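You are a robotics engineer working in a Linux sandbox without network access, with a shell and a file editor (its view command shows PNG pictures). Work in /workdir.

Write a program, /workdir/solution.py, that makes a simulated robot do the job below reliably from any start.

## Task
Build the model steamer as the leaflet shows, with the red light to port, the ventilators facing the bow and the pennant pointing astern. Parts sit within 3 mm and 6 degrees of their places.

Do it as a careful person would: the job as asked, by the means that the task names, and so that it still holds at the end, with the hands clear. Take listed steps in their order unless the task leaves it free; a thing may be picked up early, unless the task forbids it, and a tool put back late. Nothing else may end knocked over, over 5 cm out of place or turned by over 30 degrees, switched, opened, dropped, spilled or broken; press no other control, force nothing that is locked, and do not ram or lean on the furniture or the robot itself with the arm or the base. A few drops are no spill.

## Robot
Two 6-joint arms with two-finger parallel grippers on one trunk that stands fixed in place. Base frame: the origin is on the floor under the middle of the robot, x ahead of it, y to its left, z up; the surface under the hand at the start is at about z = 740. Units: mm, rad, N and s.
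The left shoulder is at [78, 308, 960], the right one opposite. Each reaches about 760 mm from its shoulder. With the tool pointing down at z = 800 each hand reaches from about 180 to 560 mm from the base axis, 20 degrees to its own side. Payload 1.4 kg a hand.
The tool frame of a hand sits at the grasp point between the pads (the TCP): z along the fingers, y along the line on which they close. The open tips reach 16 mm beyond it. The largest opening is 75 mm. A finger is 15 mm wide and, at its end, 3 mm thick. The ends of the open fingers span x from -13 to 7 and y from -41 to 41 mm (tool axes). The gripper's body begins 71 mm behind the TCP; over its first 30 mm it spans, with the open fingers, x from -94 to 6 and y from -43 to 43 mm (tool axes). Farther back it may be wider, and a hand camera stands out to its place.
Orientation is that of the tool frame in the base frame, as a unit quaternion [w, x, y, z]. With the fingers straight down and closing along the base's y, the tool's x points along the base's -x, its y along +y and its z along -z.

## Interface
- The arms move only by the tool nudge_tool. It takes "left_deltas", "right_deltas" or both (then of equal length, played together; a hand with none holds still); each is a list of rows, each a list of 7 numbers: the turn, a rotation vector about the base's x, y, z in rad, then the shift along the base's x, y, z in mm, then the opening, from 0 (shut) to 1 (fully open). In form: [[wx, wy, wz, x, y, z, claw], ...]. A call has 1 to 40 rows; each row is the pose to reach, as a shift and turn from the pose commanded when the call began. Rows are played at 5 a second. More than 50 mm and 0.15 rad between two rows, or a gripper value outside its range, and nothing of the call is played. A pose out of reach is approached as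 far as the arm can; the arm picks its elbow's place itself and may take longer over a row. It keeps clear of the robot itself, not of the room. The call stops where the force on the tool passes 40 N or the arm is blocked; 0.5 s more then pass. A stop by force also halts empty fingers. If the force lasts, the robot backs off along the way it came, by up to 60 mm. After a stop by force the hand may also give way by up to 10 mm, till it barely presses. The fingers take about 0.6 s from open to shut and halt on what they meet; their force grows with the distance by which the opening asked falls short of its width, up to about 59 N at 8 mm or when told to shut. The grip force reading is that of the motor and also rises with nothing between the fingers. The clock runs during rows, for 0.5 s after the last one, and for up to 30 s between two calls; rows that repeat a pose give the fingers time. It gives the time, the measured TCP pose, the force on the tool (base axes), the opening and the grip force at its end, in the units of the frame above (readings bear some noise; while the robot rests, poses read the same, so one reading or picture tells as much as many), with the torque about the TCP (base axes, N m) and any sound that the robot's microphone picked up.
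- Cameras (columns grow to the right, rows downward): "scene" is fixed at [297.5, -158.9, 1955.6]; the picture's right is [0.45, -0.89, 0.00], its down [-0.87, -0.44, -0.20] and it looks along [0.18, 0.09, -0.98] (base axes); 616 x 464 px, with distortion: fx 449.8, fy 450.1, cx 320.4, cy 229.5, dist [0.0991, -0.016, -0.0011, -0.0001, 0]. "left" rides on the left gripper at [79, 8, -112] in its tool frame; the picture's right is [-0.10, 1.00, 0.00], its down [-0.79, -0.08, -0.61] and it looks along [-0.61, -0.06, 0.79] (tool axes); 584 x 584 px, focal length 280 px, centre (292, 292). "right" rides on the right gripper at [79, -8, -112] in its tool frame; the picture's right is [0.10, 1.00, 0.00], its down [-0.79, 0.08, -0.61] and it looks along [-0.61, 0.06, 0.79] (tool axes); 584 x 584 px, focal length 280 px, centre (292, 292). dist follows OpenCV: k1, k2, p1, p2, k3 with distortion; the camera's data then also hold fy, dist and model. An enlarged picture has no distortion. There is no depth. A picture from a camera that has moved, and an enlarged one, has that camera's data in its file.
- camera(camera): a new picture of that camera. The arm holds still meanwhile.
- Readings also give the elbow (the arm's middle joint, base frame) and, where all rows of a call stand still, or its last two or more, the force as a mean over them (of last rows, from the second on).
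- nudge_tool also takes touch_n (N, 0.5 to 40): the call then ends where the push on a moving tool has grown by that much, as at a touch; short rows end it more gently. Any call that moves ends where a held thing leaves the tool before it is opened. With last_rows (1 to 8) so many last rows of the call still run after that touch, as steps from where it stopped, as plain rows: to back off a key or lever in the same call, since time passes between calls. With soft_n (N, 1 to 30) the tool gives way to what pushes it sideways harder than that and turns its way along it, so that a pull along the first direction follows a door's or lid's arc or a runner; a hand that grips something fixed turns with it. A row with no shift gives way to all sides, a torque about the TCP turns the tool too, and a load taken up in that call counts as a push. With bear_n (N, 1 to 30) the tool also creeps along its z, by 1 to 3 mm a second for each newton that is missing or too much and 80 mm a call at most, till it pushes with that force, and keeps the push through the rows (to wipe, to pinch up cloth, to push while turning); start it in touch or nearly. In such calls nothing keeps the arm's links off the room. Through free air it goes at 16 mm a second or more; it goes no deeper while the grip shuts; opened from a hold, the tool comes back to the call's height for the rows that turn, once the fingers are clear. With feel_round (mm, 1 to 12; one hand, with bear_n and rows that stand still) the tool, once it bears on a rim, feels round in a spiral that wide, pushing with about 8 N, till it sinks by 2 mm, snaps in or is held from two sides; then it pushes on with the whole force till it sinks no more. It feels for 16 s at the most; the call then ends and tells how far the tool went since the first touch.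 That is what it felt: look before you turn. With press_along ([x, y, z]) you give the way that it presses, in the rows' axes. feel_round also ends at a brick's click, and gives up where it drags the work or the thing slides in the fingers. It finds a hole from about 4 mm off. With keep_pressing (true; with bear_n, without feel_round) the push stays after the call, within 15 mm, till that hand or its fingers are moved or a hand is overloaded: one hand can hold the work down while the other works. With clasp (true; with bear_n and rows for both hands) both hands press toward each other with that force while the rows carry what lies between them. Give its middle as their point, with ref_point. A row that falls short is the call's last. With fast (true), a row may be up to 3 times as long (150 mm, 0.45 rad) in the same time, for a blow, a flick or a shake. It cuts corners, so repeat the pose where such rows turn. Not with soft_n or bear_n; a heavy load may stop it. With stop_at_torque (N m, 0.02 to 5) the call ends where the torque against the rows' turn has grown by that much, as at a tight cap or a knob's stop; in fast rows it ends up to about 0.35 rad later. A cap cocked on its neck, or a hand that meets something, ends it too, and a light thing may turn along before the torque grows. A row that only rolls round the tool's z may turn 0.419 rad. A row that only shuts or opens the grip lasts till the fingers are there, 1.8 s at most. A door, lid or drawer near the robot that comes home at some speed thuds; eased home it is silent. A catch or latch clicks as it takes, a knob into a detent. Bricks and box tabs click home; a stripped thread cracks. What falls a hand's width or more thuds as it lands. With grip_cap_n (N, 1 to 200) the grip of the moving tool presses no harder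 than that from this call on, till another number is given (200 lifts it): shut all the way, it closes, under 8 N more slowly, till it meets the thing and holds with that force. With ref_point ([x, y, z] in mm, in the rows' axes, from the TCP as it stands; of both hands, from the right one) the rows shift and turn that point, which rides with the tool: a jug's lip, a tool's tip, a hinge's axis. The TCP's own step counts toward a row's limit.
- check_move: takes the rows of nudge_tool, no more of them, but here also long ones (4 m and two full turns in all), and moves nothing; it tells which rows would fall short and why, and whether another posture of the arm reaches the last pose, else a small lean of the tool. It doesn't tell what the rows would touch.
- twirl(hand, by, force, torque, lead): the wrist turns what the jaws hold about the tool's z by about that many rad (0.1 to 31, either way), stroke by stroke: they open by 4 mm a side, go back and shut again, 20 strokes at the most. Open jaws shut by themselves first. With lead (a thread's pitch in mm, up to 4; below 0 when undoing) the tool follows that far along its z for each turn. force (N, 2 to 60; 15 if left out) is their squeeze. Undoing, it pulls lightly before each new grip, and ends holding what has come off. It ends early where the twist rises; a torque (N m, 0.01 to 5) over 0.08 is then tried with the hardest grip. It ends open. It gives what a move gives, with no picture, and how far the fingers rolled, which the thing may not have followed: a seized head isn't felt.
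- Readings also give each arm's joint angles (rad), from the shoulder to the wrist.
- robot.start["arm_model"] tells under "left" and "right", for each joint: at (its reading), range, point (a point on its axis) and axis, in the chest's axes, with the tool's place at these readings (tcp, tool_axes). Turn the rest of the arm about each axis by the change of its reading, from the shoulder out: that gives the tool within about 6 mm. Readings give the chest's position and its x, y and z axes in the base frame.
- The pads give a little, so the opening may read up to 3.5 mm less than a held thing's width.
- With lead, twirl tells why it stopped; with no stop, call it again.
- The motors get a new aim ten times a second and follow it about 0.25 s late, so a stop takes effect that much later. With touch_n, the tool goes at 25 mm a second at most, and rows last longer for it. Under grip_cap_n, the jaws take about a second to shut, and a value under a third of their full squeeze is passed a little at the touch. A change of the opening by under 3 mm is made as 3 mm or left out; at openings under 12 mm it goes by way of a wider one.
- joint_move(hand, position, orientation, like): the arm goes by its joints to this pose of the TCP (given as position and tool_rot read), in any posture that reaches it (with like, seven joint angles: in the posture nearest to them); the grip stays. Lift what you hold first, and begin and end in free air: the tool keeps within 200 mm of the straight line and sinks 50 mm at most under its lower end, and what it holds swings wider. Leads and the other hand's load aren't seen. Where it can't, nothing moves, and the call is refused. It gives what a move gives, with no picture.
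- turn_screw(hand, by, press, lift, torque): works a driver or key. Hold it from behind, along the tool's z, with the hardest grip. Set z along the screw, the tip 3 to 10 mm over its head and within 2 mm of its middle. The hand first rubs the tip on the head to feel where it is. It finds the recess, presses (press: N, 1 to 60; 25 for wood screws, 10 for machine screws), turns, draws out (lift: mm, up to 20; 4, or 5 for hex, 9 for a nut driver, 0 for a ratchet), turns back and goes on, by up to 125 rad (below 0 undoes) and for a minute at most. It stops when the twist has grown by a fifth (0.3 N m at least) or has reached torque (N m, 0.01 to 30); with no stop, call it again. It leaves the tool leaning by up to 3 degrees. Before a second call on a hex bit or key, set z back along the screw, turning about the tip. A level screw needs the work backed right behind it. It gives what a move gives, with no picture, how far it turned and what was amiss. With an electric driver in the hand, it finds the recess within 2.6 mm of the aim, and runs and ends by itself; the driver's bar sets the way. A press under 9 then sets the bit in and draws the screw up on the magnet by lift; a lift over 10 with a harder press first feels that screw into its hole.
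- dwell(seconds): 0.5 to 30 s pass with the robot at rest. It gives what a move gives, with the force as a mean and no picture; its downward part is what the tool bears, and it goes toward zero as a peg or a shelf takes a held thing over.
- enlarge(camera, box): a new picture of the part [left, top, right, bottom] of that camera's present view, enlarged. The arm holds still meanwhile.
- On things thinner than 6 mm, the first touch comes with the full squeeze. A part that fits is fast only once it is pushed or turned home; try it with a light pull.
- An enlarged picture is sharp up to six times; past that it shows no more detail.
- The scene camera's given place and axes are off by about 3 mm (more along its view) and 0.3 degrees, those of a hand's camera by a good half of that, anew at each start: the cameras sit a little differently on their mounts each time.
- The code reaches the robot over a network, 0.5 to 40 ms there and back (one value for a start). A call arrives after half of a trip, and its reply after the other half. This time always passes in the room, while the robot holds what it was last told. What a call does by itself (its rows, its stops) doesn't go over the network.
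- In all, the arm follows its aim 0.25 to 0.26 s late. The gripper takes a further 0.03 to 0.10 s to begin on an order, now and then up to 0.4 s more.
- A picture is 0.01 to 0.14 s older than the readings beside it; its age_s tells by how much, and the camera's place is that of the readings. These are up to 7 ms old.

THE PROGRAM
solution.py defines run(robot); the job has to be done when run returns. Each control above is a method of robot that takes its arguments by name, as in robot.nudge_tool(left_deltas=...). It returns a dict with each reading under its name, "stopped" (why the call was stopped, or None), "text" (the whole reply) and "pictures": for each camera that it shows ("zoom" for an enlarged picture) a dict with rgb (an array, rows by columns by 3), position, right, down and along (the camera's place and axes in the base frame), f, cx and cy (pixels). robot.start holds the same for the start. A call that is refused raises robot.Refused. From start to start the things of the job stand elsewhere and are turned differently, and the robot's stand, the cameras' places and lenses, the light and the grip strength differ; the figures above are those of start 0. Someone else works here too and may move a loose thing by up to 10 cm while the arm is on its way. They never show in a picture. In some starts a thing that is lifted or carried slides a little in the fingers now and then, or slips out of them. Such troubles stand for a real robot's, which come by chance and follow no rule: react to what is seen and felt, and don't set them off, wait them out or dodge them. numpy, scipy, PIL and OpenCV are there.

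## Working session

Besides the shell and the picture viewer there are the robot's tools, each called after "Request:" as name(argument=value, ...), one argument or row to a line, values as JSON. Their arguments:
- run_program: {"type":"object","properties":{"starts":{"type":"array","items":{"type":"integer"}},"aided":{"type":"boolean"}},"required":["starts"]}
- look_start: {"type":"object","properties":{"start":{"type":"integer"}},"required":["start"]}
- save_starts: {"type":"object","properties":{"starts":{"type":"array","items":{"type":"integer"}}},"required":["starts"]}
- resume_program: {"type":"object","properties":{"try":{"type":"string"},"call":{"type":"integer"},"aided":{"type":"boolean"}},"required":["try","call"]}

Start 0 reads:
t: 0.0
left_position: [289.9, 415.3, 1010.4]
left_tool_rot: [-0.007, -0.002, 1.0, 0.001]
left_ft_force: [0.0, -0.3, -0.1]
left_torque: [0.01, -0.01, -0.01]
left_grip_width: 75.0
left_grasp_force: 0.0
left_joint angles: [-0.394, 0.112, 0.0, 1.588, 1.454, 1.578, -0.391]
left_elbow: [106.0, 319.0, 1222.0]
right_position: [284.8, -166.6, 1013.2]
right_tool_rot: [-0.011, -0.002, 1.0, 0.001]
right_ft_force: [-0.4, -0.4, 0.4]
right_torque: [-0.01, 0.03, 0.03]
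right_grip_width: 75.0
right_grasp_force: 0.1
right_joint angles: [0.456, 0.131, 0.0, 1.559, 1.471, 1.559, 0.452]
right_elbow: [109.1, -275.9, 1222.1]
chest position: [0.0, 0.0, 960.1]
chest axes: [[1.0, 0.0, 0.0], [0.0, 1.0, 0.0], [0.0, 0.0, 1.0]]
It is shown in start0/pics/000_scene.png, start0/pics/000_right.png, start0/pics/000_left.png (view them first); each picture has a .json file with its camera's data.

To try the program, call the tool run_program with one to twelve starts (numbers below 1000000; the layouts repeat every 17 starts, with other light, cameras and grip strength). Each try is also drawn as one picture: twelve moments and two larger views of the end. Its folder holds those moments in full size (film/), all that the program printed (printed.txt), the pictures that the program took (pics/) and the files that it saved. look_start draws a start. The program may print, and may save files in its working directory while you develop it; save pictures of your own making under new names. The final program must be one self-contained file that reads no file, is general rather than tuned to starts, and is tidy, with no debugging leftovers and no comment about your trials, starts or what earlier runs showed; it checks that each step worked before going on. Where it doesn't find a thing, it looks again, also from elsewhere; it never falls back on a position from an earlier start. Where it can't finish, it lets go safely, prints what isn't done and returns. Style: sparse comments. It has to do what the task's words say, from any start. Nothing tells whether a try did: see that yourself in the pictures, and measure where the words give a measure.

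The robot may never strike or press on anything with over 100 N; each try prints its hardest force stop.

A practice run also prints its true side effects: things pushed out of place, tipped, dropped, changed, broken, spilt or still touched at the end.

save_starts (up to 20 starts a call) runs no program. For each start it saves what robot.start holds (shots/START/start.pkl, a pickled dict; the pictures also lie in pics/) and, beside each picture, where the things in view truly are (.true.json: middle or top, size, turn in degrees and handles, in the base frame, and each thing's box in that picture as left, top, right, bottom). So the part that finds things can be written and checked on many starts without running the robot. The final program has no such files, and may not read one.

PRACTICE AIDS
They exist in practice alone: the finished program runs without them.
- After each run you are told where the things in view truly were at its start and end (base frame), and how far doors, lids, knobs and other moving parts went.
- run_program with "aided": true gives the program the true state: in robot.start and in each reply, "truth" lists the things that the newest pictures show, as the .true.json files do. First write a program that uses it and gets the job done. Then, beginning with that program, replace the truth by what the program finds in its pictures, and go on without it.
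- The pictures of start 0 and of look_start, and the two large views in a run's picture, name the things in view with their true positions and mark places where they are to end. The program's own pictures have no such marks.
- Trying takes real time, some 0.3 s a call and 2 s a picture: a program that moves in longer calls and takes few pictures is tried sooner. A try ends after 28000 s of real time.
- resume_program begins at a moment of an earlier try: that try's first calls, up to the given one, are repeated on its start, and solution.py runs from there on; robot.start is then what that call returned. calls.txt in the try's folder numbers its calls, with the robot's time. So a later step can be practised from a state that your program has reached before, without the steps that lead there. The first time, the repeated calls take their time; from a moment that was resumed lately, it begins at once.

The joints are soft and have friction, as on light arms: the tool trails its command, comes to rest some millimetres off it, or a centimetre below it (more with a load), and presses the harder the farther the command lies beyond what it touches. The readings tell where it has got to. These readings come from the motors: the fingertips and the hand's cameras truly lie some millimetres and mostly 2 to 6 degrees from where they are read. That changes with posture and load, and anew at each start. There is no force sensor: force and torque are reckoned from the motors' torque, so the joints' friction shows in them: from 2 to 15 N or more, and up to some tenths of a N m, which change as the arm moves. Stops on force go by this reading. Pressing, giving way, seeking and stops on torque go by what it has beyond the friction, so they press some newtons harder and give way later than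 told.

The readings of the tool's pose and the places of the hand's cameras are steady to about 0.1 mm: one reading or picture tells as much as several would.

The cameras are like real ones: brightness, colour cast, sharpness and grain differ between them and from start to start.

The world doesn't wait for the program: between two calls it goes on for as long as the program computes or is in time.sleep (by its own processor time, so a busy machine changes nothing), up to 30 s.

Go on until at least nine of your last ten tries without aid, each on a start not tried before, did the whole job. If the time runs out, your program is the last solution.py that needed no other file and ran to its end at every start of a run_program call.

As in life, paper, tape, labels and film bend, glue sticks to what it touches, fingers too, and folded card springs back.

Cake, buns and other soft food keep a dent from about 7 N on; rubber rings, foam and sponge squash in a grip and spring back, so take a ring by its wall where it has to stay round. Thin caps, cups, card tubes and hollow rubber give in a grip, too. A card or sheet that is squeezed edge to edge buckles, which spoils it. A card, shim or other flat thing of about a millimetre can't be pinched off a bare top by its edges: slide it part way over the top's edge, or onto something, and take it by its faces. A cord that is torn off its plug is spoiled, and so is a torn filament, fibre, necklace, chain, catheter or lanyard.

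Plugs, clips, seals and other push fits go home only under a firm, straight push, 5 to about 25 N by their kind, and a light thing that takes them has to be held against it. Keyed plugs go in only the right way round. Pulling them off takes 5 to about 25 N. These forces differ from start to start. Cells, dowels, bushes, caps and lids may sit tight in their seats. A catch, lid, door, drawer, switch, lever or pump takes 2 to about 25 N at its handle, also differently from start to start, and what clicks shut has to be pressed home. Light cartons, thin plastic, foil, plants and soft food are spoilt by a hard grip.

```bash
cd /workdir; ls -laR . | head -50; cat start0/pics/*.json; nproc; free -g; python3 --version
```

```text
.:
total 16
drwxr-xr-x  4 agent agent 4096 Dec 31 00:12 .
drwxr-xr-x 22 root  root  4096 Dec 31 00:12 ..
drwxr-xr-x  2 agent agent 4096 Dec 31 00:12 pics
drwxr-xr-x  3 agent agent 4096 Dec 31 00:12 start0

./pics:
total 8
drwxr-xr-x 2 agent agent 4096 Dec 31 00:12 .
drwxr-xr-x 4 agent agent 4096 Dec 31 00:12 ..

./start0:
total 12
drwxr-xr-x 3 agent agent 4096 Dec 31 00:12 .
drwxr-xr-x 4 agent agent 4096 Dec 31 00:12 ..
drwxr-xr-x 2 agent agent 4096 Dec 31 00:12 pics

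./start0/pics:
total 1464
drwxr-xr-x 2 agent agent   4096 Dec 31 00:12 .
drwxr-xr-x 3 agent agent   4096 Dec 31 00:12 ..
-rw-r--r-- 1 agent agent    192 Jan  1  1970 000_left.json
-rw-r--r-- 1 agent agent 523563 Jan  1  1970 000_left.png
-rw-r--r-- 1 agent agent    196 Jan  1  1970 000_right.json
-rw-r--r-- 1 agent agent 537225 Jan  1  1970 000_right.png
-rw-r--r-- 1 agent agent    276 Jan  1  1970 000_scene.json
-rw-r--r-- 1 agent agent 410455 Jan  1  1970 000_scene.png
{"position": [212.6, 422.3, 1124.2], "right": [0.0951, 0.9955, 0.0], "down": [0.7953, -0.076, 0.6013], "along": [0.5987, -0.0572, -0.799], "f": 280.2, "cx": 292.0, "cy": 292.0, "age_s": 0.044}{"position": [208.7, -174.9, 1127.0], "right": [-0.0989, 0.995, 0.0045], "down": [0.7998, 0.0768, 0.5953], "along": [0.5921, 0.0625, -0.8035], "f": 280.2, "cx": 292.0, "cy": 292.0, "age_s": 0.045}{"position": [297.5, -158.9, 1955.6], "right": [0.4502, -0.8929, 0.0], "down": [-0.8744, -0.4409, -0.2028], "along": [0.1811, 0.0913, -0.9792], "f": 449.8, "cx": 320.4, "cy": 229.5, "fy": 450.1, "dist": [0.0991, -0.016, -0.0011, -0.0001, 0], "model": "radial", "age_s": 0.104}2
               total        used        free      shared  buff/cache   available
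Mem:               3           0           3           0           0           3
Swap:              0           0           0
Python 3.13.15
```

View /workdir/start0/pics/000_scene.png

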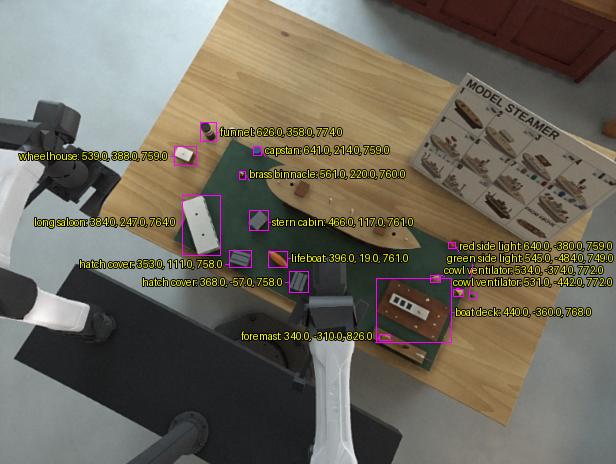

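View /workdir/start0/pics/000_right.png

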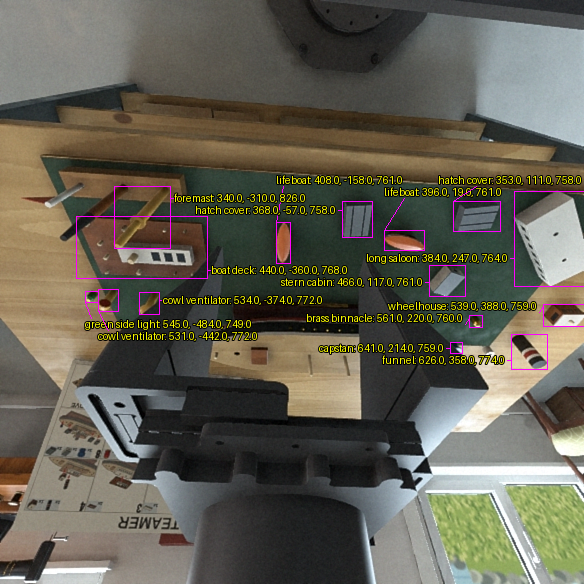

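View /workdir/start0/pics/000_left.png

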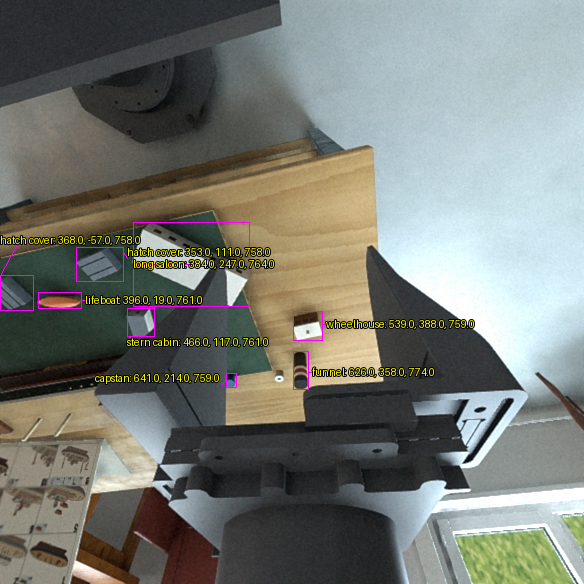

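Request:
save_starts(
  starts=[0,1,2,3,4,5,6,7,8,9,10,11,12,13,14,15,16],
)

```text
shots/0: start.pkl, pics/000_scene.true.json, pics/000_right.true.json, pics/000_left.true.json
shots/1: start.pkl, pics/000_scene.true.json, pics/000_right.true.json, pics/000_left.true.json
shots/2: start.pkl, pics/000_scene.true.json, pics/000_right.true.json, pics/000_left.true.json
shots/3: start.pkl, pics/000_scene.true.json, pics/000_right.true.json, pics/000_left.true.json
shots/4: start.pkl, pics/000_scene.true.json, pics/000_right.true.json, pics/000_left.true.json
shots/5: start.pkl, pics/000_scene.true.json, pics/000_right.true.json, pics/000_left.true.json
shots/6: start.pkl, pics/000_scene.true.json, pics/000_right.true.json, pics/000_left.true.json
shots/7: start.pkl, pics/000_scene.true.json, pics/000_right.true.json, pics/000_left.true.json
shots/8: start.pkl, pics/000_scene.true.json, pics/000_right.true.json, pics/000_left.true.json
shots/9: start.pkl, pics/000_scene.true.json, pics/000_right.true.json, pics/000_left.true.json
shots/10: start.pkl, pics/000_scene.true.json, pics/000_right.true.json, pics/000_left.true.json
shots/11: start.pkl, pics/000_scene.true.json, pics/000_right.true.json, pics/000_left.true.json
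shots/12: start.pkl, pics/000_scene.true.json, pics/000_right.true.json, pics/000_left.true.json
shots/13: start.pkl, pics/000_scene.true.json, pics/000_right.true.json, pics/000_left.true.json
shots/14: start.pkl, pics/000_scene.true.json, pics/000_right.true.json, pics/000_left.true.json
shots/15: start.pkl, pics/000_scene.true.json, pics/000_right.true.json, pics/000_left.true.json
shots/16: start.pkl, pics/000_scene.true.json, pics/000_right.true.json, pics/000_left.true.json
```

```bash
cd /workdir; cat > solution.py <<'E'
def run(robot):
    print({k:v for k,v in robot.start.items() if k!='pictures'})
    for box in ([400,60,616,250],[440,70,540,160],[510,100,616,200],[400,130,510,220],[490,160,600,245],[260,165,430,260],[370,230,490,370],[160,110,320,300]):
        r=robot.enlarge(camera='scene',box=box)
        p=r['pictures']['zoom']
        print({k:(v if k!='rgb' else v.shape) for k,v in p.items()})
        print(r['text'])
E
```

```text
(no output)
```

Request:
run_program(
  starts=[0],
  aided=true,
)

```text
start 0: the program ran to its end; ended at 0 s after 8 calls; force stops 0; side effects: none; picture: runs/002_start0/film.png
truly, at the start (base frame, mm): long saloon middle [384.0, 247.0, 764.0], turned 47.0 degrees; boat deck middle [440.0, -360.0, 768.0], turned -90.0 degrees; wheelhouse middle [539.0, 388.0, 759.0], turned 3.0 degrees; stern cabin middle [466.0, 117.0, 761.0], turned 74.0 degrees; funnel middle [626.0, 358.0, 774.0], turned -105.0 degrees; brass binnacle middle [561.0, 220.0, 760.0], turned 176.0 degrees; capstan middle [641.0, 214.0, 759.0], turned 83.0 degrees; red side light middle [640.0, -380.0, 759.0], turned -72.0 degrees; cowl ventilator middle [534.0, -374.0, 772.0], turned -53.0 degrees; lifeboat middle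 [396.0, 19.0, 761.0], turned -101.0 degrees; hatch cover middle [353.0, 111.0, 758.0], turned 10.0 degrees; green side light middle [545.0, -484.0, 749.0], turned 107.0 degrees; cowl ventilator middle [531.0, -442.0, 772.0], turned 147.0 degrees; lifeboat middle [408.0, -158.0, 761.0], turned -180.0 degrees; hatch cover middle [368.0, -57.0, 758.0], turned -83.0 degrees; foremast middle [340.0, -310.0, 826.0], turned -90.0 degrees
truly, at the end (base frame, mm): long saloon middle [384.0, 247.0, 764.0], turned 47.0 degrees; boat deck middle [440.0, -360.0, 768.0], turned -90.0 degrees; wheelhouse middle [539.0, 388.0, 759.0], turned 3.0 degrees; stern cabin middle [466.0, 117.0, 761.0], turned 74.0 degrees; funnel middle [626.0, 358.0, 774.0], turned -105.0 degrees; brass binnacle middle [561.0, 220.0, 760.0], turned 176.0 degrees; capstan middle [641.0, 214.0, 759.0], turned 83.0 degrees; red side light middle [640.0, -380.0, 759.0], turned -72.0 degrees; cowl ventilator middle [534.0, -374.0, 772.0], turned -53.0 degrees; lifeboat middle [396.0, 19.0, 761.0], turned -101.0 degrees; hatch cover middle [353.0, 111.0, 758.0], turned 10.0 degrees; green side light middle [545.0, -484.0, 749.0], turned 107.0 degrees; cowl ventilator middle [531.0, -442.0, 772.0], turned 147.0 degrees; lifeboat middle [408.0, -158.0, 761.0], turned -180.0 degrees; hatch cover middle [368.0, -57.0, 758.0], turned -83.0 degrees; foremast middle [340.0, -310.0, 826.0], turned -90.0 degrees
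0.0029, 0.0218], [-0.0029, 1.0, 0.0025], [-0.0218, 0.0024, -0.9998]]}}}
{'position': array([ 297.5, -158.9, 1955.6]), 'right': array([ 0.4502, -0.8929,  0.    ]), 'down': array([-0.8744, -0.4409, -0.2028]), 'along': array([ 0.1811,  0.0913, -0.9792]), 'f': 1112.0, 'cx': -141.2, 'cy': 411.5, 'age_s': 0.088, 'rgb': (462, 616, 3)}
2.47 times; it has an f, cx and cy of its own
{'position': array([ 297.5, -158.9, 1955.6]), 'right': array([ 0.4502, -0.8929,  0.    ]), 'down': array([-0.8744, -0.4409, -0.2028]), 'along': array([ 0.1811,  0.0913, -0.9792]), 'f': 2345.1, 'cx': -557.2, 'cy': 815.0, 'age_s': 0.071, 'rgb': (462, 616, 3)}
5.21 times; it has an f, cx and cy of its own
{'position': array([ 297.5, -158.9, 1955.6]), 'right': array([ 0.4502, -0.8929,  0.    ]), 'down': array([-0.8744, -0.4409, -0.2028]), 'along': array([ 0.1811,  0.0913, -0.9792]), 'f': 2120.1, 'cx': -800.2, 'cy': 594.8, 'age_s': 0.111, 'rgb': (462, 616, 3)}
4.71 times; it has an f, cx and cy of its own
{'position': array([ 297.5, -158.9, 1955.6]), 'right': array([ 0.4502, -0.8929,  0.    ]), 'down': array([-0.8744, -0.4409, -0.2028]), 'along': array([ 0.1811,  0.0913, -0.9792]), 'f': 2326.0, 'cx': -378.7, 'cy': 509.7, 'age_s': 0.074, 'rgb': (462, 616, 3)}
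5.17 times; it has an f, cx and cy of its own
{'position': array([ 297.5, -158.9, 1955.6]), 'right': array([ 0.4502, -0.8929,  0.    ]), 'down': array([-0.8744, -0.4409, -0.2028]), 'along': array([ 0.1811,  0.0913, -0.9792]), 'f': 2484.7, 'cx': -900.4, 'cy': 377.1, 'age_s': 0.058, 'rgb': (462, 616, 3)}
5.52 times; it has an f, cx and cy of its own
{'position': array([ 297.5, -158.9, 1955.6]), 'right': array([ 0.4502, -0.8929,  0.    ]), 'down': array([-0.8744, -0.4409, -0.2028]), 'along': array([ 0.1811,  0.0913, -0.9792]), 'f': 1637.6, 'cx': 219.3, 'cy': 292.5, 'age_s': 0.098, 'rgb': (462, 616, 3)}
3.64 times; it has an f, cx and cy of its own
{'position': array([ 297.5, -158.9, 1955.6]), 'right': array([ 0.4502, -0.8929,  0.    ]), 'down': array([-0.8744, -0.4409, -0.2028]), 'along': array([ 0.1811,  0.0913, -0.9792]), 'f': 1499.5, 'cx': -52.9, 'cy': -1.7, 'age_s': 0.081, 'rgb': (462, 616, 3)}
3.33 times; it has an f, cx and cy of its own
{'position': array([ 297.5, -158.9, 1955.6]), 'right': array([ 0.4502, -0.8929,  0.    ]), 'down': array([-0.8744, -0.4409, -0.2028]), 'along': array([ 0.1811,  0.0913, -0.9792]), 'f': 1100.7, 'cx': 502.2, 'cy': 289.9, 'age_s': 0.055, 'rgb': (462, 616, 3)}
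2.45 times; it has an f, cx and cy of its own
```

```bash
cd /workdir; ls -R runs/002_start0; head -c 5000 runs/002_start0/printed.txt; cat runs/002_start0/calls.txt; cat shots/0/pics/000_scene.true.json
```

```text
runs/002_start0:
calls.txt
film
film.png
pics
printed.txt
solution.py

runs/002_start0/film:
00_0s.png
01_0s.png
02_0s.png
03_0s.png
04_0s.png
05_0s.png
06_0s.png
07_0s.png
08_0s.png
09_0s.png
10_0s.png
11_0s.png

runs/002_start0/pics:
000_left.json
000_left.png
000_right.json
000_right.png
000_scene.json
000_scene.png
001_zoom.json
001_zoom.png
002_zoom.json
002_zoom.png
003_zoom.json
003_zoom.png
004_zoom.json
004_zoom.png
005_zoom.json
005_zoom.png
006_zoom.json
006_zoom.png
007_zoom.json
007_zoom.png
008_zoom.json
008_zoom.png
{'stopped': None, 'text': 't: 0.0\nleft_position: [289.9, 415.3, 1010.4]\nleft_tool_rot: [-0.007, -0.002, 1.0, 0.001]\nleft_ft_force: [0.0, -0.3, -0.1]\nleft_torque: [0.01, -0.01, -0.01]\nleft_grip_width: 75.0\nleft_grasp_force: 0.0\nleft_joint angles: [-0.394, 0.112, 0.0, 1.588, 1.454, 1.578, -0.391]\nleft_elbow: [106.0, 319.0, 1222.0]\nright_position: [284.8, -166.6, 1013.2]\nright_tool_rot: [-0.011, -0.002, 1.0, 0.001]\nright_ft_force: [-0.4, -0.4, 0.4]\nright_torque: [-0.01, 0.03, 0.03]\nright_grip_width: 75.0\nright_grasp_force: 0.1\nright_joint angles: [0.456, 0.131, 0.0, 1.559, 1.471, 1.559, 0.452]\nright_elbow: [109.1, -275.9, 1222.1]\nchest position: [0.0, 0.0, 960.1]\nchest axes: [[1.0, 0.0, 0.0], [0.0, 1.0, 0.0], [0.0, 0.0, 1.0]]', 't': 0.0, 'left_position': [289.9, 415.3, 1010.4], 'left_tool_rot': [-0.007, -0.002, 1.0, 0.001], 'left_ft_force': [0.0, -0.3, -0.1], 'left_torque': [0.01, -0.01, -0.01], 'left_grip_width': 75.0, 'left_grasp_force': 0.0, 'left_joint angles': [-0.394, 0.112, 0.0, 1.588, 1.454, 1.578, -0.391],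 'left_elbow': [106.0, 319.0, 1222.0], 'right_position': [284.8, -166.6, 1013.2], 'right_tool_rot': [-0.011, -0.002, 1.0, 0.001], 'right_ft_force': [-0.4, -0.4, 0.4], 'right_torque': [-0.01, 0.03, 0.03], 'right_grip_width': 75.0, 'right_grasp_force': 0.1, 'right_joint angles': [0.456, 0.131, 0.0, 1.559, 1.471, 1.559, 0.452], 'right_elbow': [109.1, -275.9, 1222.1], 'chest position': [0.0, 0.0, 960.1], 'chest axes': [[1.0, 0.0, 0.0], [0.0, 1.0, 0.0], [0.0, 0.0, 1.0]], 'truth': [{'name': 'long saloon', 'centre': [384.0, 247.0, 764.0], 'size': [150.0, 56.0, 28.0], 'yaw': 47.0, 'tilt': 0, 'foot_top_z': [750.0, 778.0]}, {'name': 'boat deck', 'centre': [440.0, -360.0, 768.0], 'size': [170.0, 98.0, 36.0], 'yaw': -90.0, 'tilt': 0, 'foot_top_z': [750.0, 786.0], 'handles': [[440.0, -330.0, 763.0]]}, {'name': 'wheelhouse', 'centre': [539.0, 388.0, 759.0], 'size': [30.0, 44.0, 38.0], 'yaw': 3.0, 'tilt': 0, 'foot_top_z': [740.0, 778.0]}, {'name': 'stern cabin', 'centre': [466.0, 117.0, 761.0], 'size': [28.0, 44.0, 22.0], 'yaw': 74.0, 'tilt': 0, 'foot_top_z': [750.0, 772.0]}, {'name': 'funnel', 'centre': [626.0, 358.0, 774.0], 'size': [26.0, 26.0, 68.0], 'yaw': -105.0, 'tilt': 0, 'foot_top_z': [740.0, 808.0]}, {'name': 'brass binnacle', 'centre': [561.0, 220.0, 760.0], 'size': [15.0, 15.0, 20.0], 'yaw': 176.0, 'tilt': 0, 'foot_top_z': [750.0, 770.0]}, {'name': 'capstan', 'centre': [641.0, 214.0, 759.0], 'size': [22.0, 21.0, 19.0], 'yaw': 83.0, 'tilt': 0, 'foot_top_z': [750.0, 769.0]}, {'name': 'red side light', 'centre': [640.0, -380.0, 759.0], 'size': [13.0, 13.0, 19.0], 'yaw': -72.0, 'tilt': 0, 'foot_top_z': [750.0, 769.0]}, {'name': 'cowl ventilator', 'centre': [534.0, -374.0, 772.0], 'size': [15.0, 18.0, 44.0], 'yaw': -53.0, 'tilt': 0, 'foot_top_z': [750.0, 794.0]}, {'name': 'lifeboat',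 'centre': [396.0, 19.0, 761.0], 'size': [66.0, 20.0, 22.0], 'yaw': -101.0, 'tilt': 0, 'foot_top_z': [750.0, 772.0]}, {'name': 'hatch cover', 'centre': [353.0, 111.0, 758.0], 'size': [34.0, 46.0, 16.0], 'yaw': 10.0, 'tilt': 0, 'foot_top_z': [750.0, 766.0]}, {'name': 'green side light', 'centre': [545.0, -484.0, 749.0], 'size': [13.0, 13.0, 19.0], 'yaw': 107.0, 'tilt': 0, 'foot_top_z': [740.0, 759.0]}, {'name': 'cowl ventilator', 'centre': [531.0, -442.0, 772.0], 'size': [15.0, 18.0, 44.0], 'yaw': 147.0, 'tilt': 0, 'foot_top_z': [750.0, 794.0]}, {'name': 'lifeboat', 'centre': [408.0, -158.0, 761.0], 'size': [66.0, 20.0, 22.0], 'yaw': -180.0, 'tilt': 0, 'foot_top_z': [750.0, 772.0]}, {'name': 'hatch cover', 'centre': [368.0, -57.0, 758.0], 'size': [34.0, 46.0, 16.0], 'yaw': -83.0, 'tilt': 0, 'foot_top_z': [750.0, 766.0]}, {'name': 'foremast', 'centre': [340.0, -310.0, 826.0], 'size': [14.0, 14.0, 153.0], 'yaw': -90.0, 'tilt': 0, 'foot_top_z': [750.0, 903.0]}], 'arm_model': {'left': {'at': [-0.39497, 0.11188, 0.0, 1.5886, 1.45334, 1.57708, -0.39113], 'range': [[-2.58309, 3.01942], [-1.53589, 2.05949], [0.0, 0.0], [0.03491, 3.05433], [-1.53589, 1.53589], [0.03491, 3.10669], [-2.05949, 2.05949]], 'point': [[60.0, 300.0, -40.9], [78.5, 307.7, 0.0], [78.5, 307.7, 0.0], [105.7, 319.0, 262.4], [337.1, 415.5, 290.2], [372.7, 430.3, 215.7], [335.7, 415.2, 180.9]], 'axis': [[0.0, 0.0, -1.0], [-0.3848, 0.923, 0.0], [0.0, 0.0, 0.0], [-0.3848, 0.923, 0.0], [-0.3848, 0.923, 0.0], [0.9229, 0.3847, -0.0123], [0.0138, -0.0011, 0.9999]], 'slides': [False, False, False, False, False, False, False], 'tcp': [289.9, 415.2, 50.5], 'tool_axes': [[-0.9999, -0.0037, 0.0138], [-0.0037, 1.0, 0.0012], [-0.0138, 0.0011, -0.9999]]}, 'right': {'at': [0.45518, 0.13003, 0.0, 1.55928, 1.47079, 1.5591, 0.45221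], 'range': [[-2.58309, 3.01942], [-1.53589, 2.05949], [0.0, 0.0], [0.03491, 3.05433], [-1.53589, 1.53589], [0.03491, 3.10669], [-2.05949, 2.05949]], 'point': [[60.0, -300.0, -40.9], [78.0, -291.2, 0.0], [78.0, -291.2, 0.0], [108.7, -276.1, 261.8], [333.6, -166.1, 292.4], [367.9, -149.3, 217.7], [331.6, -166.6, 183.1]], 'axis': [[0.0, 0.0, 1.0]1 0.1 s enlarge
2 0.1 s enlarge
3 0.1 s enlarge
4 0.2 s enlarge
5 0.2 s enlarge
6 0.3 s enlarge
7 0.3 s enlarge
8 0.3 s enlarge
{"time_s": 0.0, "things": [{"name": "long saloon", "centre": [384.0, 247.0, 764.0], "size": [150.0, 56.0, 28.0], "yaw": 47.0, "tilt": 0, "foot_top_z": [750.0, 778.0], "box": [182, 195, 220, 255]}, {"name": "boat deck", "centre": [440.0, -360.0, 768.0], "size": [170.0, 98.0, 36.0], "yaw": -90.0, "tilt": 0, "foot_top_z": [750.0, 786.0], "handles": [[440.0, -330.0, 763.0]], "box": [376, 278, 451, 342]}, {"name": "wheelhouse", "centre": [539.0, 388.0, 759.0], "size": [30.0, 44.0, 38.0], "yaw": 3.0, "tilt": 0, "foot_top_z": [740.0, 778.0], "box": [174, 146, 196, 165]}, {"name": "stern cabin", "centre": [466.0, 117.0, 761.0], "size": [28.0, 44.0, 22.0], "yaw": 74.0, "tilt": 0, "foot_top_z": [750.0, 772.0], "box": [249, 210, 268, 230]}, {"name": "funnel", "centre": [626.0, 358.0, 774.0], "size": [26.0, 26.0, 68.0], "yaw": -105.0, "tilt": 0, "foot_top_z": [740.0, 808.0], "box": [200, 122, 216, 141]}, {"name": "brass binnacle", "centre": [561.0, 220.0, 760.0], "size": [15.0, 15.0, 20.0], "yaw": 176.0, "tilt": 0, "foot_top_z": [750.0, 770.0], "box": [239, 171, 245, 179]}, {"name": "capstan", "centre": [641.0, 214.0, 759.0], "size": [22.0, 21.0, 19.0], "yaw": 83.0, "tilt": 0, "foot_top_z": [750.0, 769.0], "box": [253, 146, 261, 155]}, {"name": "red side light", "centre": [640.0, -380.0, 759.0], "size": [13.0, 13.0, 19.0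], "yaw": -72.0, "tilt": 0, "foot_top_z": [750.0, 769.0], "box": [448, 242, 455, 248]}, {"name": "cowl ventilator", "centre": [534.0, -374.0, 772.0], "size": [15.0, 18.0, 44.0], "yaw": -53.0, "tilt": 0, "foot_top_z": [750.0, 794.0], "box": [430, 275, 440, 282]}, {"name": "lifeboat", "centre": [396.0, 19.0, 761.0], "size": [66.0, 20.0, 22.0], "yaw": -101.0, "tilt": 0, "foot_top_z": [750.0, 772.0], "box": [268, 251, 287, 267]}, {"name": "hatch cover", "centre": [353.0, 111.0, 758.0], "size": [34.0, 46.0, 16.0], "yaw": 10.0, "tilt": 0, "foot_top_z": [750.0, 766.0], "box": [229, 250, 251, 267]}, {"name": "green side light", "centre": [545.0, -484.0, 749.0], "size": [13.0, 13.0, 19.0], "yaw": 107.0, "tilt": 0, "foot_top_z": [740.0, 759.0], "box": [469, 293, 476, 298]}, {"name": "cowl ventilator", "centre": [531.0, -442.0, 772.0], "size": [15.0, 18.0, 44.0], "yaw": 147.0, "tilt": 0, "foot_top_z": [750.0, 794.0], "box": [453, 289, 463, 296]}, {"name": "lifeboat", "centre": [408.0, -158.0, 761.0], "size": [66.0, 20.0, 22.0], "yaw": -180.0, "tilt": 0, "foot_top_z": [750.0, 772.0]}, {"name": "hatch cover", "centre": [368.0, -57.0, 758.0], "size": [34.0, 46.0, 16.0], "yaw": -83.0, "tilt": 0, "foot_top_z": [750.0, 766.0], "box": [289, 271, 308, 292]}, {"name": "foremast", "centre": [340.0, -310.0, 826.0], "size": [14.0, 14.0, 153.0], "yaw": -90.0, "tilt": 0, "foot_top_z": [750.0, 903.0], "box": [379, 334, 390, 340]}]}
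```

View /workdir/runs/002_start0/film.png

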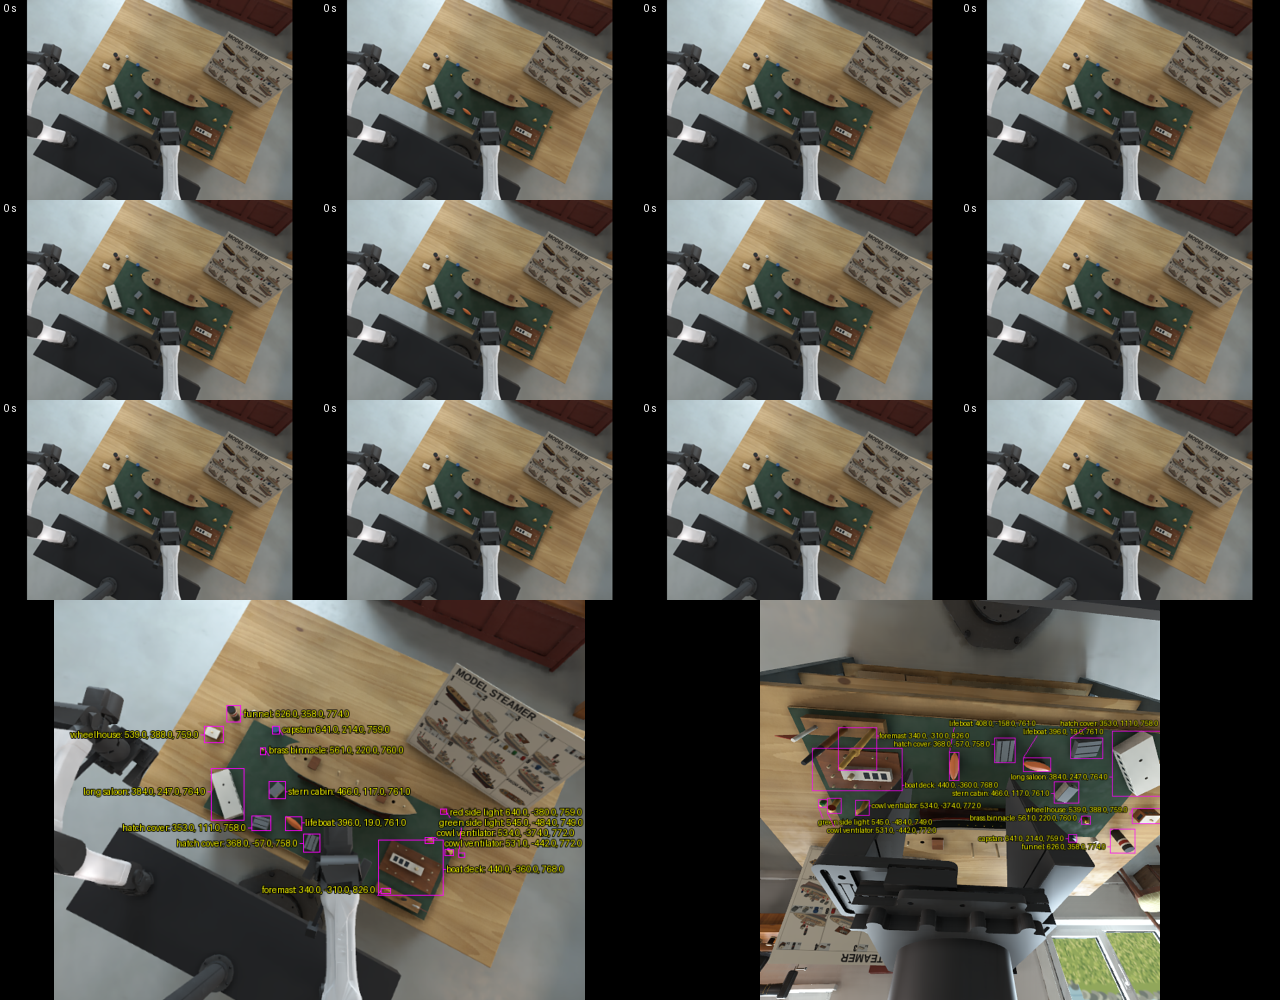

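```bash
cd /workdir; mkdir -p v; cat > mont.py <<'E'
import sys,cv2,numpy as np
def mont(ims,cols,out,scale=1):
    ims=[cv2.imread(i) if isinstance(i,str) else i for i in ims]
    if scale!=1: ims=[cv2.resize(i,None,fx=scale,fy=scale,interpolation=cv2.INTER_CUBIC if scale>1 else cv2.INTER_AREA) for i in ims]
    h=max(i.shape[0] for i in ims);w=max(i.shape[1] for i in ims)
    rows=(len(ims)+cols-1)//cols
    M=np.zeros((rows*h,cols*w,3),np.uint8)
    for k,i in enumerate(ims):
        r,c=divmod(k,cols);M[r*h:r*h+i.shape[0],c*w:c*w+i.shape[1]]=i
    cv2.imwrite(out,M)
if __name__=='__main__':
    mont(sys.argv[4:],int(sys.argv[2]),sys.argv[1],float(sys.argv[3]))
E
python3 mont.py v/a.png 2 1.3 runs/002_start0/pics/00[2-5]_zoom.png; python3 mont.py v/b.png 2 1.3 runs/002_start0/pics/00[1678]_zoom.png
```

```text
(no output)
```

View /workdir/v/a.png

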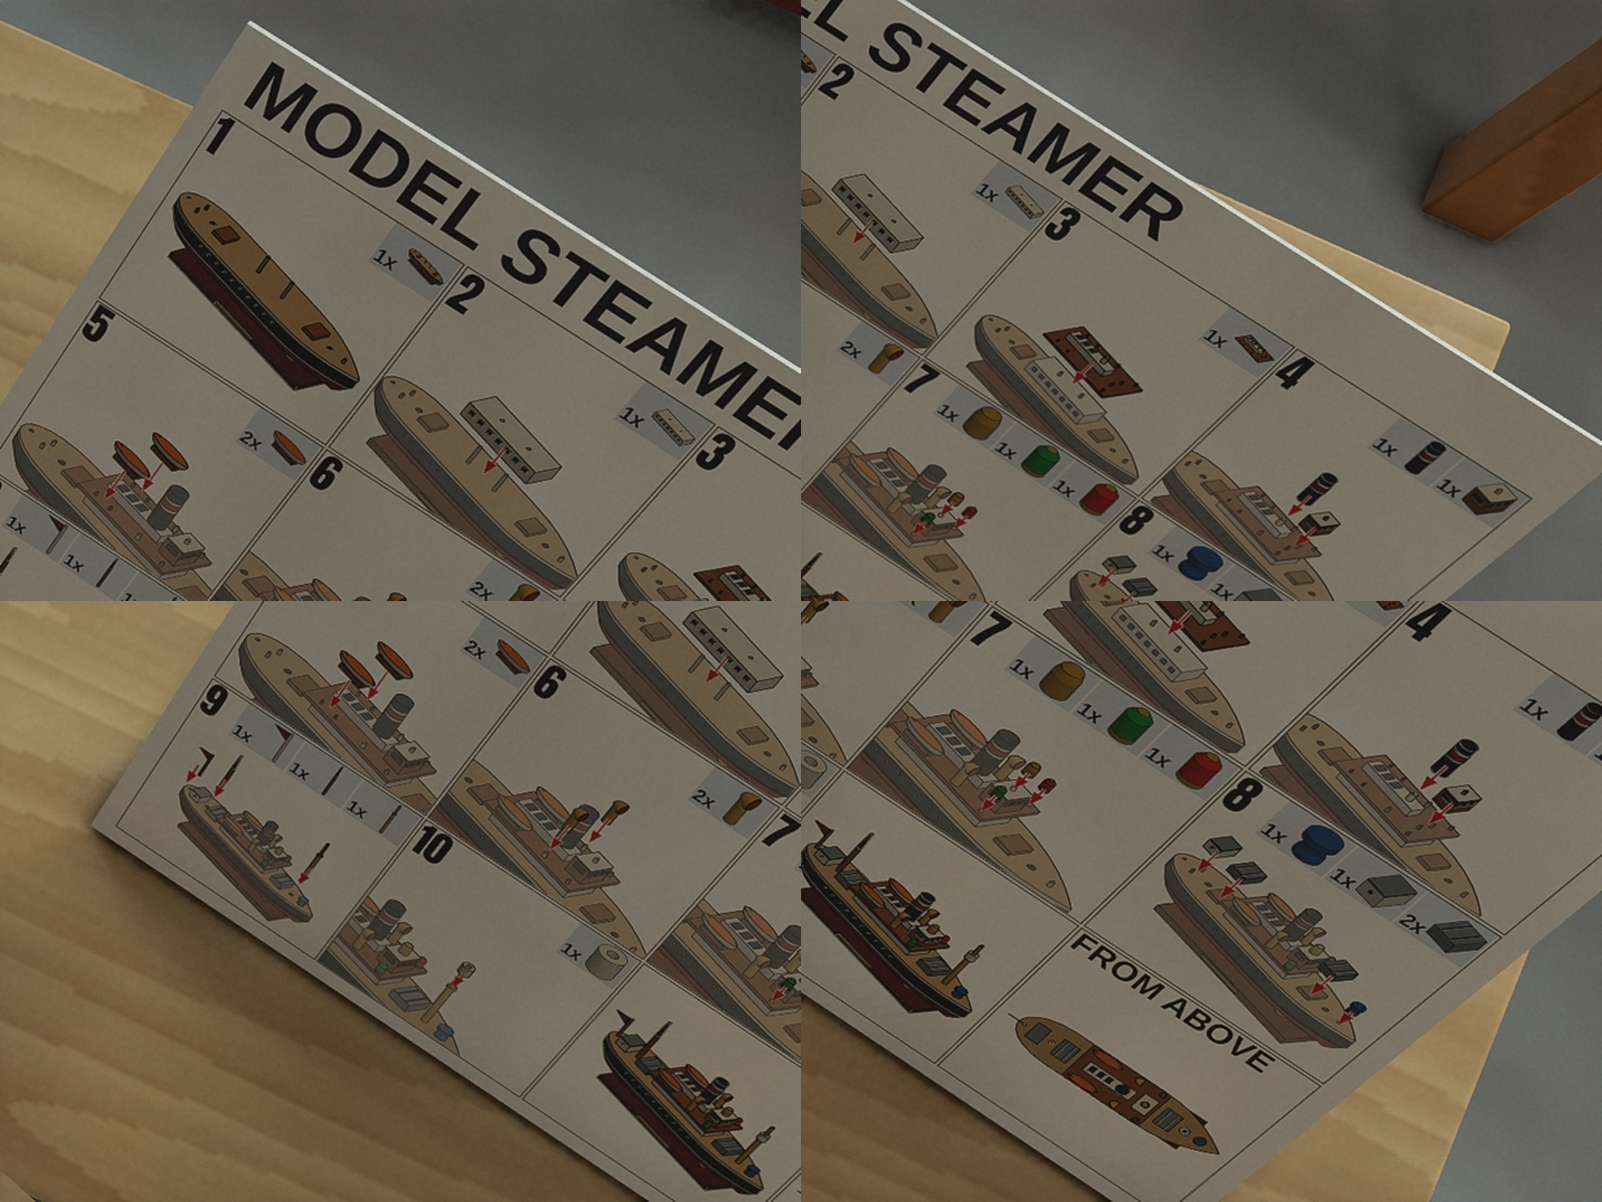

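View /workdir/v/b.png

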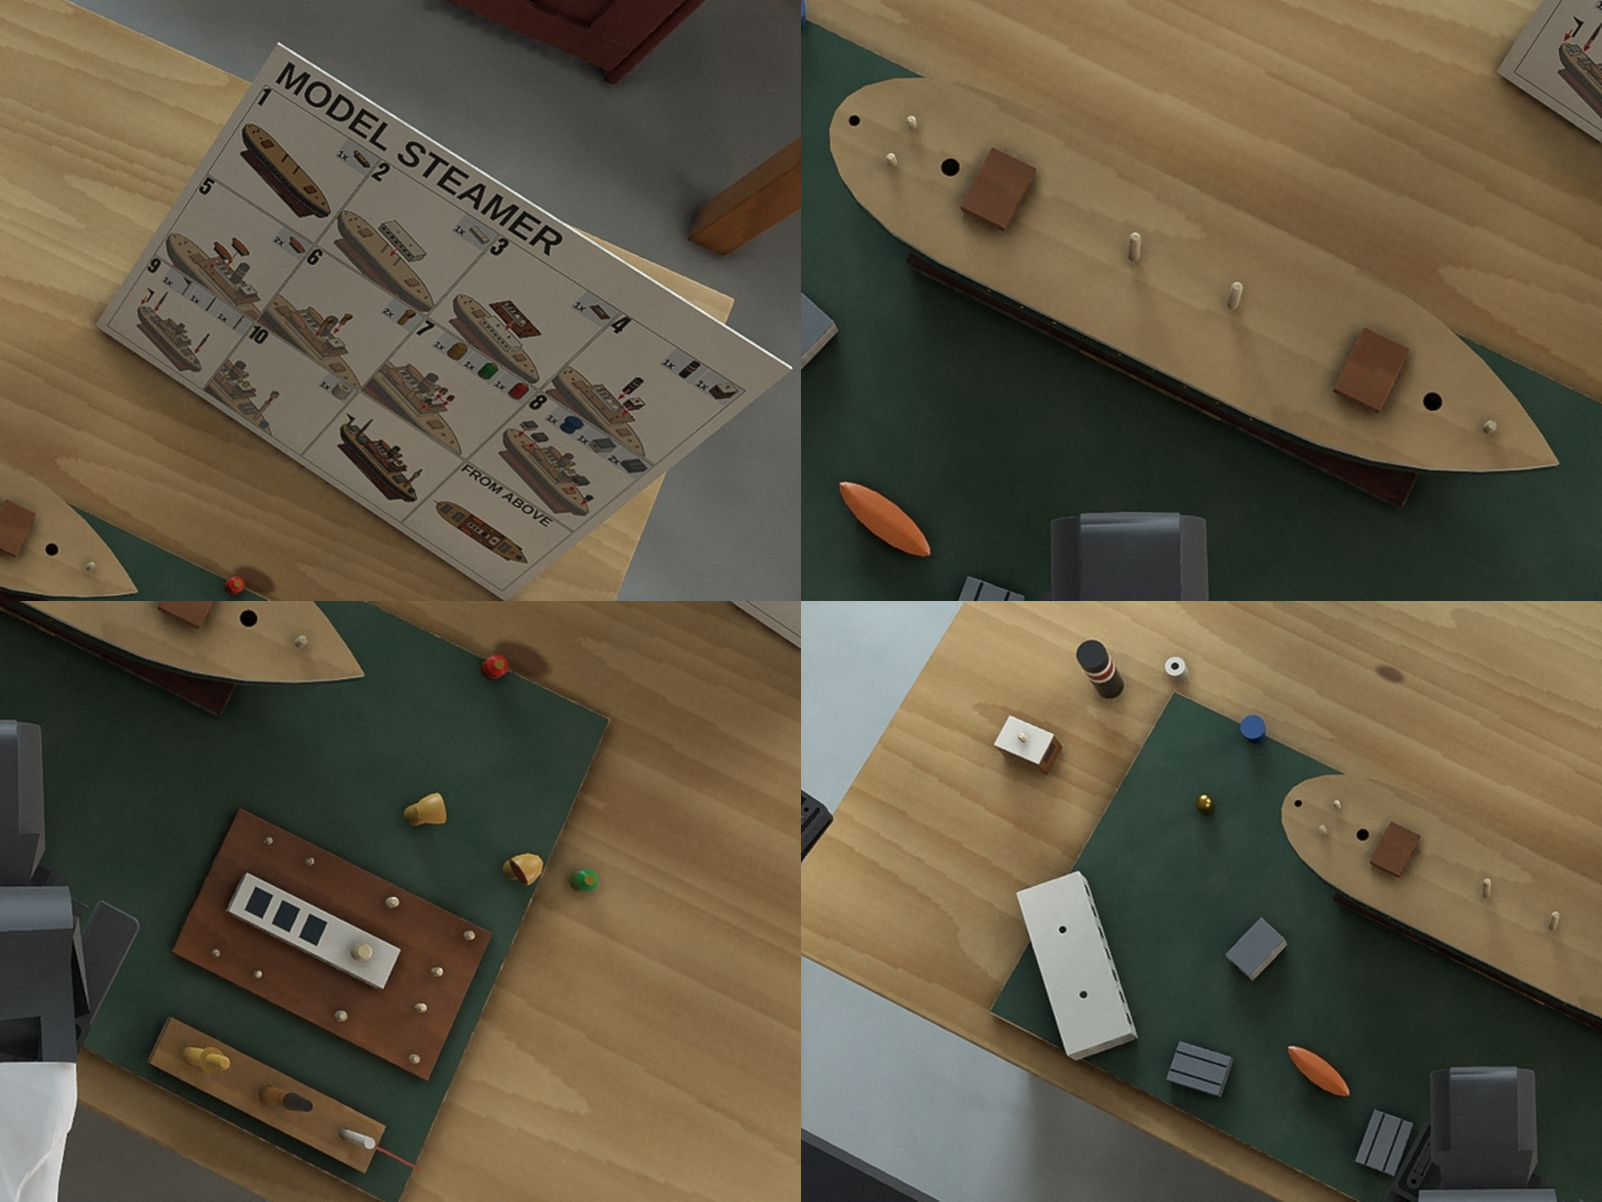

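```bash
cd /workdir; cat > t1.py <<'E'
import pickle,cv2,numpy as np,json
from mont import mont
ims=[]
for s in range(17):
    d=pickle.load(open(f'shots/{s}/start.pkl','rb'))
    p=d['pictures']['scene']
    im=cv2.cvtColor(np.array(p['rgb']),cv2.COLOR_RGB2BGR)
    cv2.putText(im,str(s),(5,25),0,1,(0,255,255),2)
    ims.append(im)
    print(s,p['position'],p['along'],p['f'],d['left_position'],d['right_position'],d['chest position'])
mont(ims[:9],3,'v/a.png');mont(ims[9:],3,'v/b.png')
print(d.keys(), p.keys())
E
python3 t1.py
```

```text
0 [ 297.5 -158.9 1955.6] [ 0.1811  0.0913 -0.9792] 449.8 [289.9, 415.3, 1010.4] [284.8, -166.6, 1013.2] [0.0, 0.0, 960.1]
1 [ 262.2 -108.3 1993.4] [ 0.2257  0.073  -0.9715] 460.9 [280.3, 439.1, 1010.0] [303.9, -151.6, 1016.3] [0.1, 0.1, 960.0]
2 [  107.5 -1058.3  1803.8] [ 0.3222  0.6545 -0.6839] 602.9 [255.5, 99.1, 1012.0] [292.5, -159.1, 1013.0] [0.0, -0.1, 960.0]
3 [ 338.8 -973.9 1453.4] [ 0.2075  0.8017 -0.5605] 547.8 [294.7, 414.7, 1009.6] [289.0, -171.7, 1012.2] [0.2, -0.0, 960.1]
4 [-146.3 1224.3 1335.7] [ 0.5108 -0.7925 -0.3332] 623.4 [302.4, 138.2, 1012.5] [257.5, -466.4, 1009.9] [-0.0, -0.0, 960.0]
5 [-324.8  645.6 1905. ] [ 0.545  -0.458  -0.7023] 623.4 [306.3, 130.5, 1012.7] [252.1, -476.5, 1011.1] [0.1, 0.1, 960.1]
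6 [ -38.4 -229.8 2253.8] [ 0.3839  0.1213 -0.9154] 623.4 [291.7, 411.9, 1008.7] [294.1, -262.0, 1011.5] [-0.0, 0.1, 960.0]
7 [ -20.9 -362.3 2272.1] [ 0.3237  0.1686 -0.931 ] 608.0 [291.2, 417.1, 1009.5] [301.3, -255.5, 1011.9] [0.1, -0.1, 960.1]
8 [ 156.5  149.3 1936. ] [ 0.2945 -0.1359 -0.9459] 417.9 [263.0, 460.4, 1009.1] [260.2, -464.1, 1009.6] [0.1, 0.1, 960.0]
9 [ -61.6  130.7 2248.5] [ 0.411  -0.0971 -0.9065] 623.4 [302.7, 137.9, 1013.0] [251.9, -471.6, 1009.7] [0.1, -0.1, 959.9]
10 [ 120.9 -204.  1896.6] [ 0.3972  0.1539 -0.9047] 564.7 [304.7, 133.7, 1012.9] [301.9, -146.1, 1012.0] [0.1, -0.1, 960.1]
11 [ -40.3 -952.  1782.9] [ 0.4545  0.6234 -0.6362] 623.4 [261.9, 74.6, 1012.7] [294.1, -156.3, 1013.1] [0.1, 0.1, 959.9]
12 [ 166.8 -250.7 2261. ] [ 0.2564  0.1883 -0.9481] 623.4 [268.8, 455.1, 1009.6] [304.6, -141.2, 1013.0] [-0.0, -0.2, 959.8]
13 [  26.1 -326.1 2273.5] [ 0.3131  0.1632 -0.9356] 623.4 [291.0, 418.7, 1009.8] [306.9, -247.8, 1012.0] [0.0, 0.0, 960.0]
14 [ -55.4  404.1 1741.6] [ 0.4532 -0.4018 -0.7957] 508.3 [285.4, 432.5, 1010.5] [239.6, -489.0, 1010.3] [-0.0, -0.0, 960.1]
15 [  -13.3 -1103.1  2276.4] [ 0.27    0.5855 -0.7644] 623.4 [306.7, 128.5, 1012.4] [304.3, -141.3, 1012.3] [0.0, -0.1, 960.0]
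16 [ 105.8 -297.3 1961. ] [ 0.3201  0.1527 -0.935 ] 467.5 [303.3, 392.2, 1010.9] [319.6, -231.8, 1012.3] [0.0, -0.1, 959.8]
dict_keys(['stopped', 'text', 't', 'left_position', 'left_tool_rot', 'left_ft_force', 'left_torque', 'left_grip_width', 'left_grasp_force', 'left_joint angles', 'left_elbow', 'right_position', 'right_tool_rot', 'right_ft_force', 'right_torque', 'right_grip_width', 'right_grasp_force', 'right_joint angles', 'right_elbow', 'chest position', 'chest axes', 'pictures', 'arm_model']) dict_keys(['position', 'right', 'down', 'along', 'f', 'cx', 'cy', 'fy', 'dist', 'model', 'age_s', 'rgb'])
```

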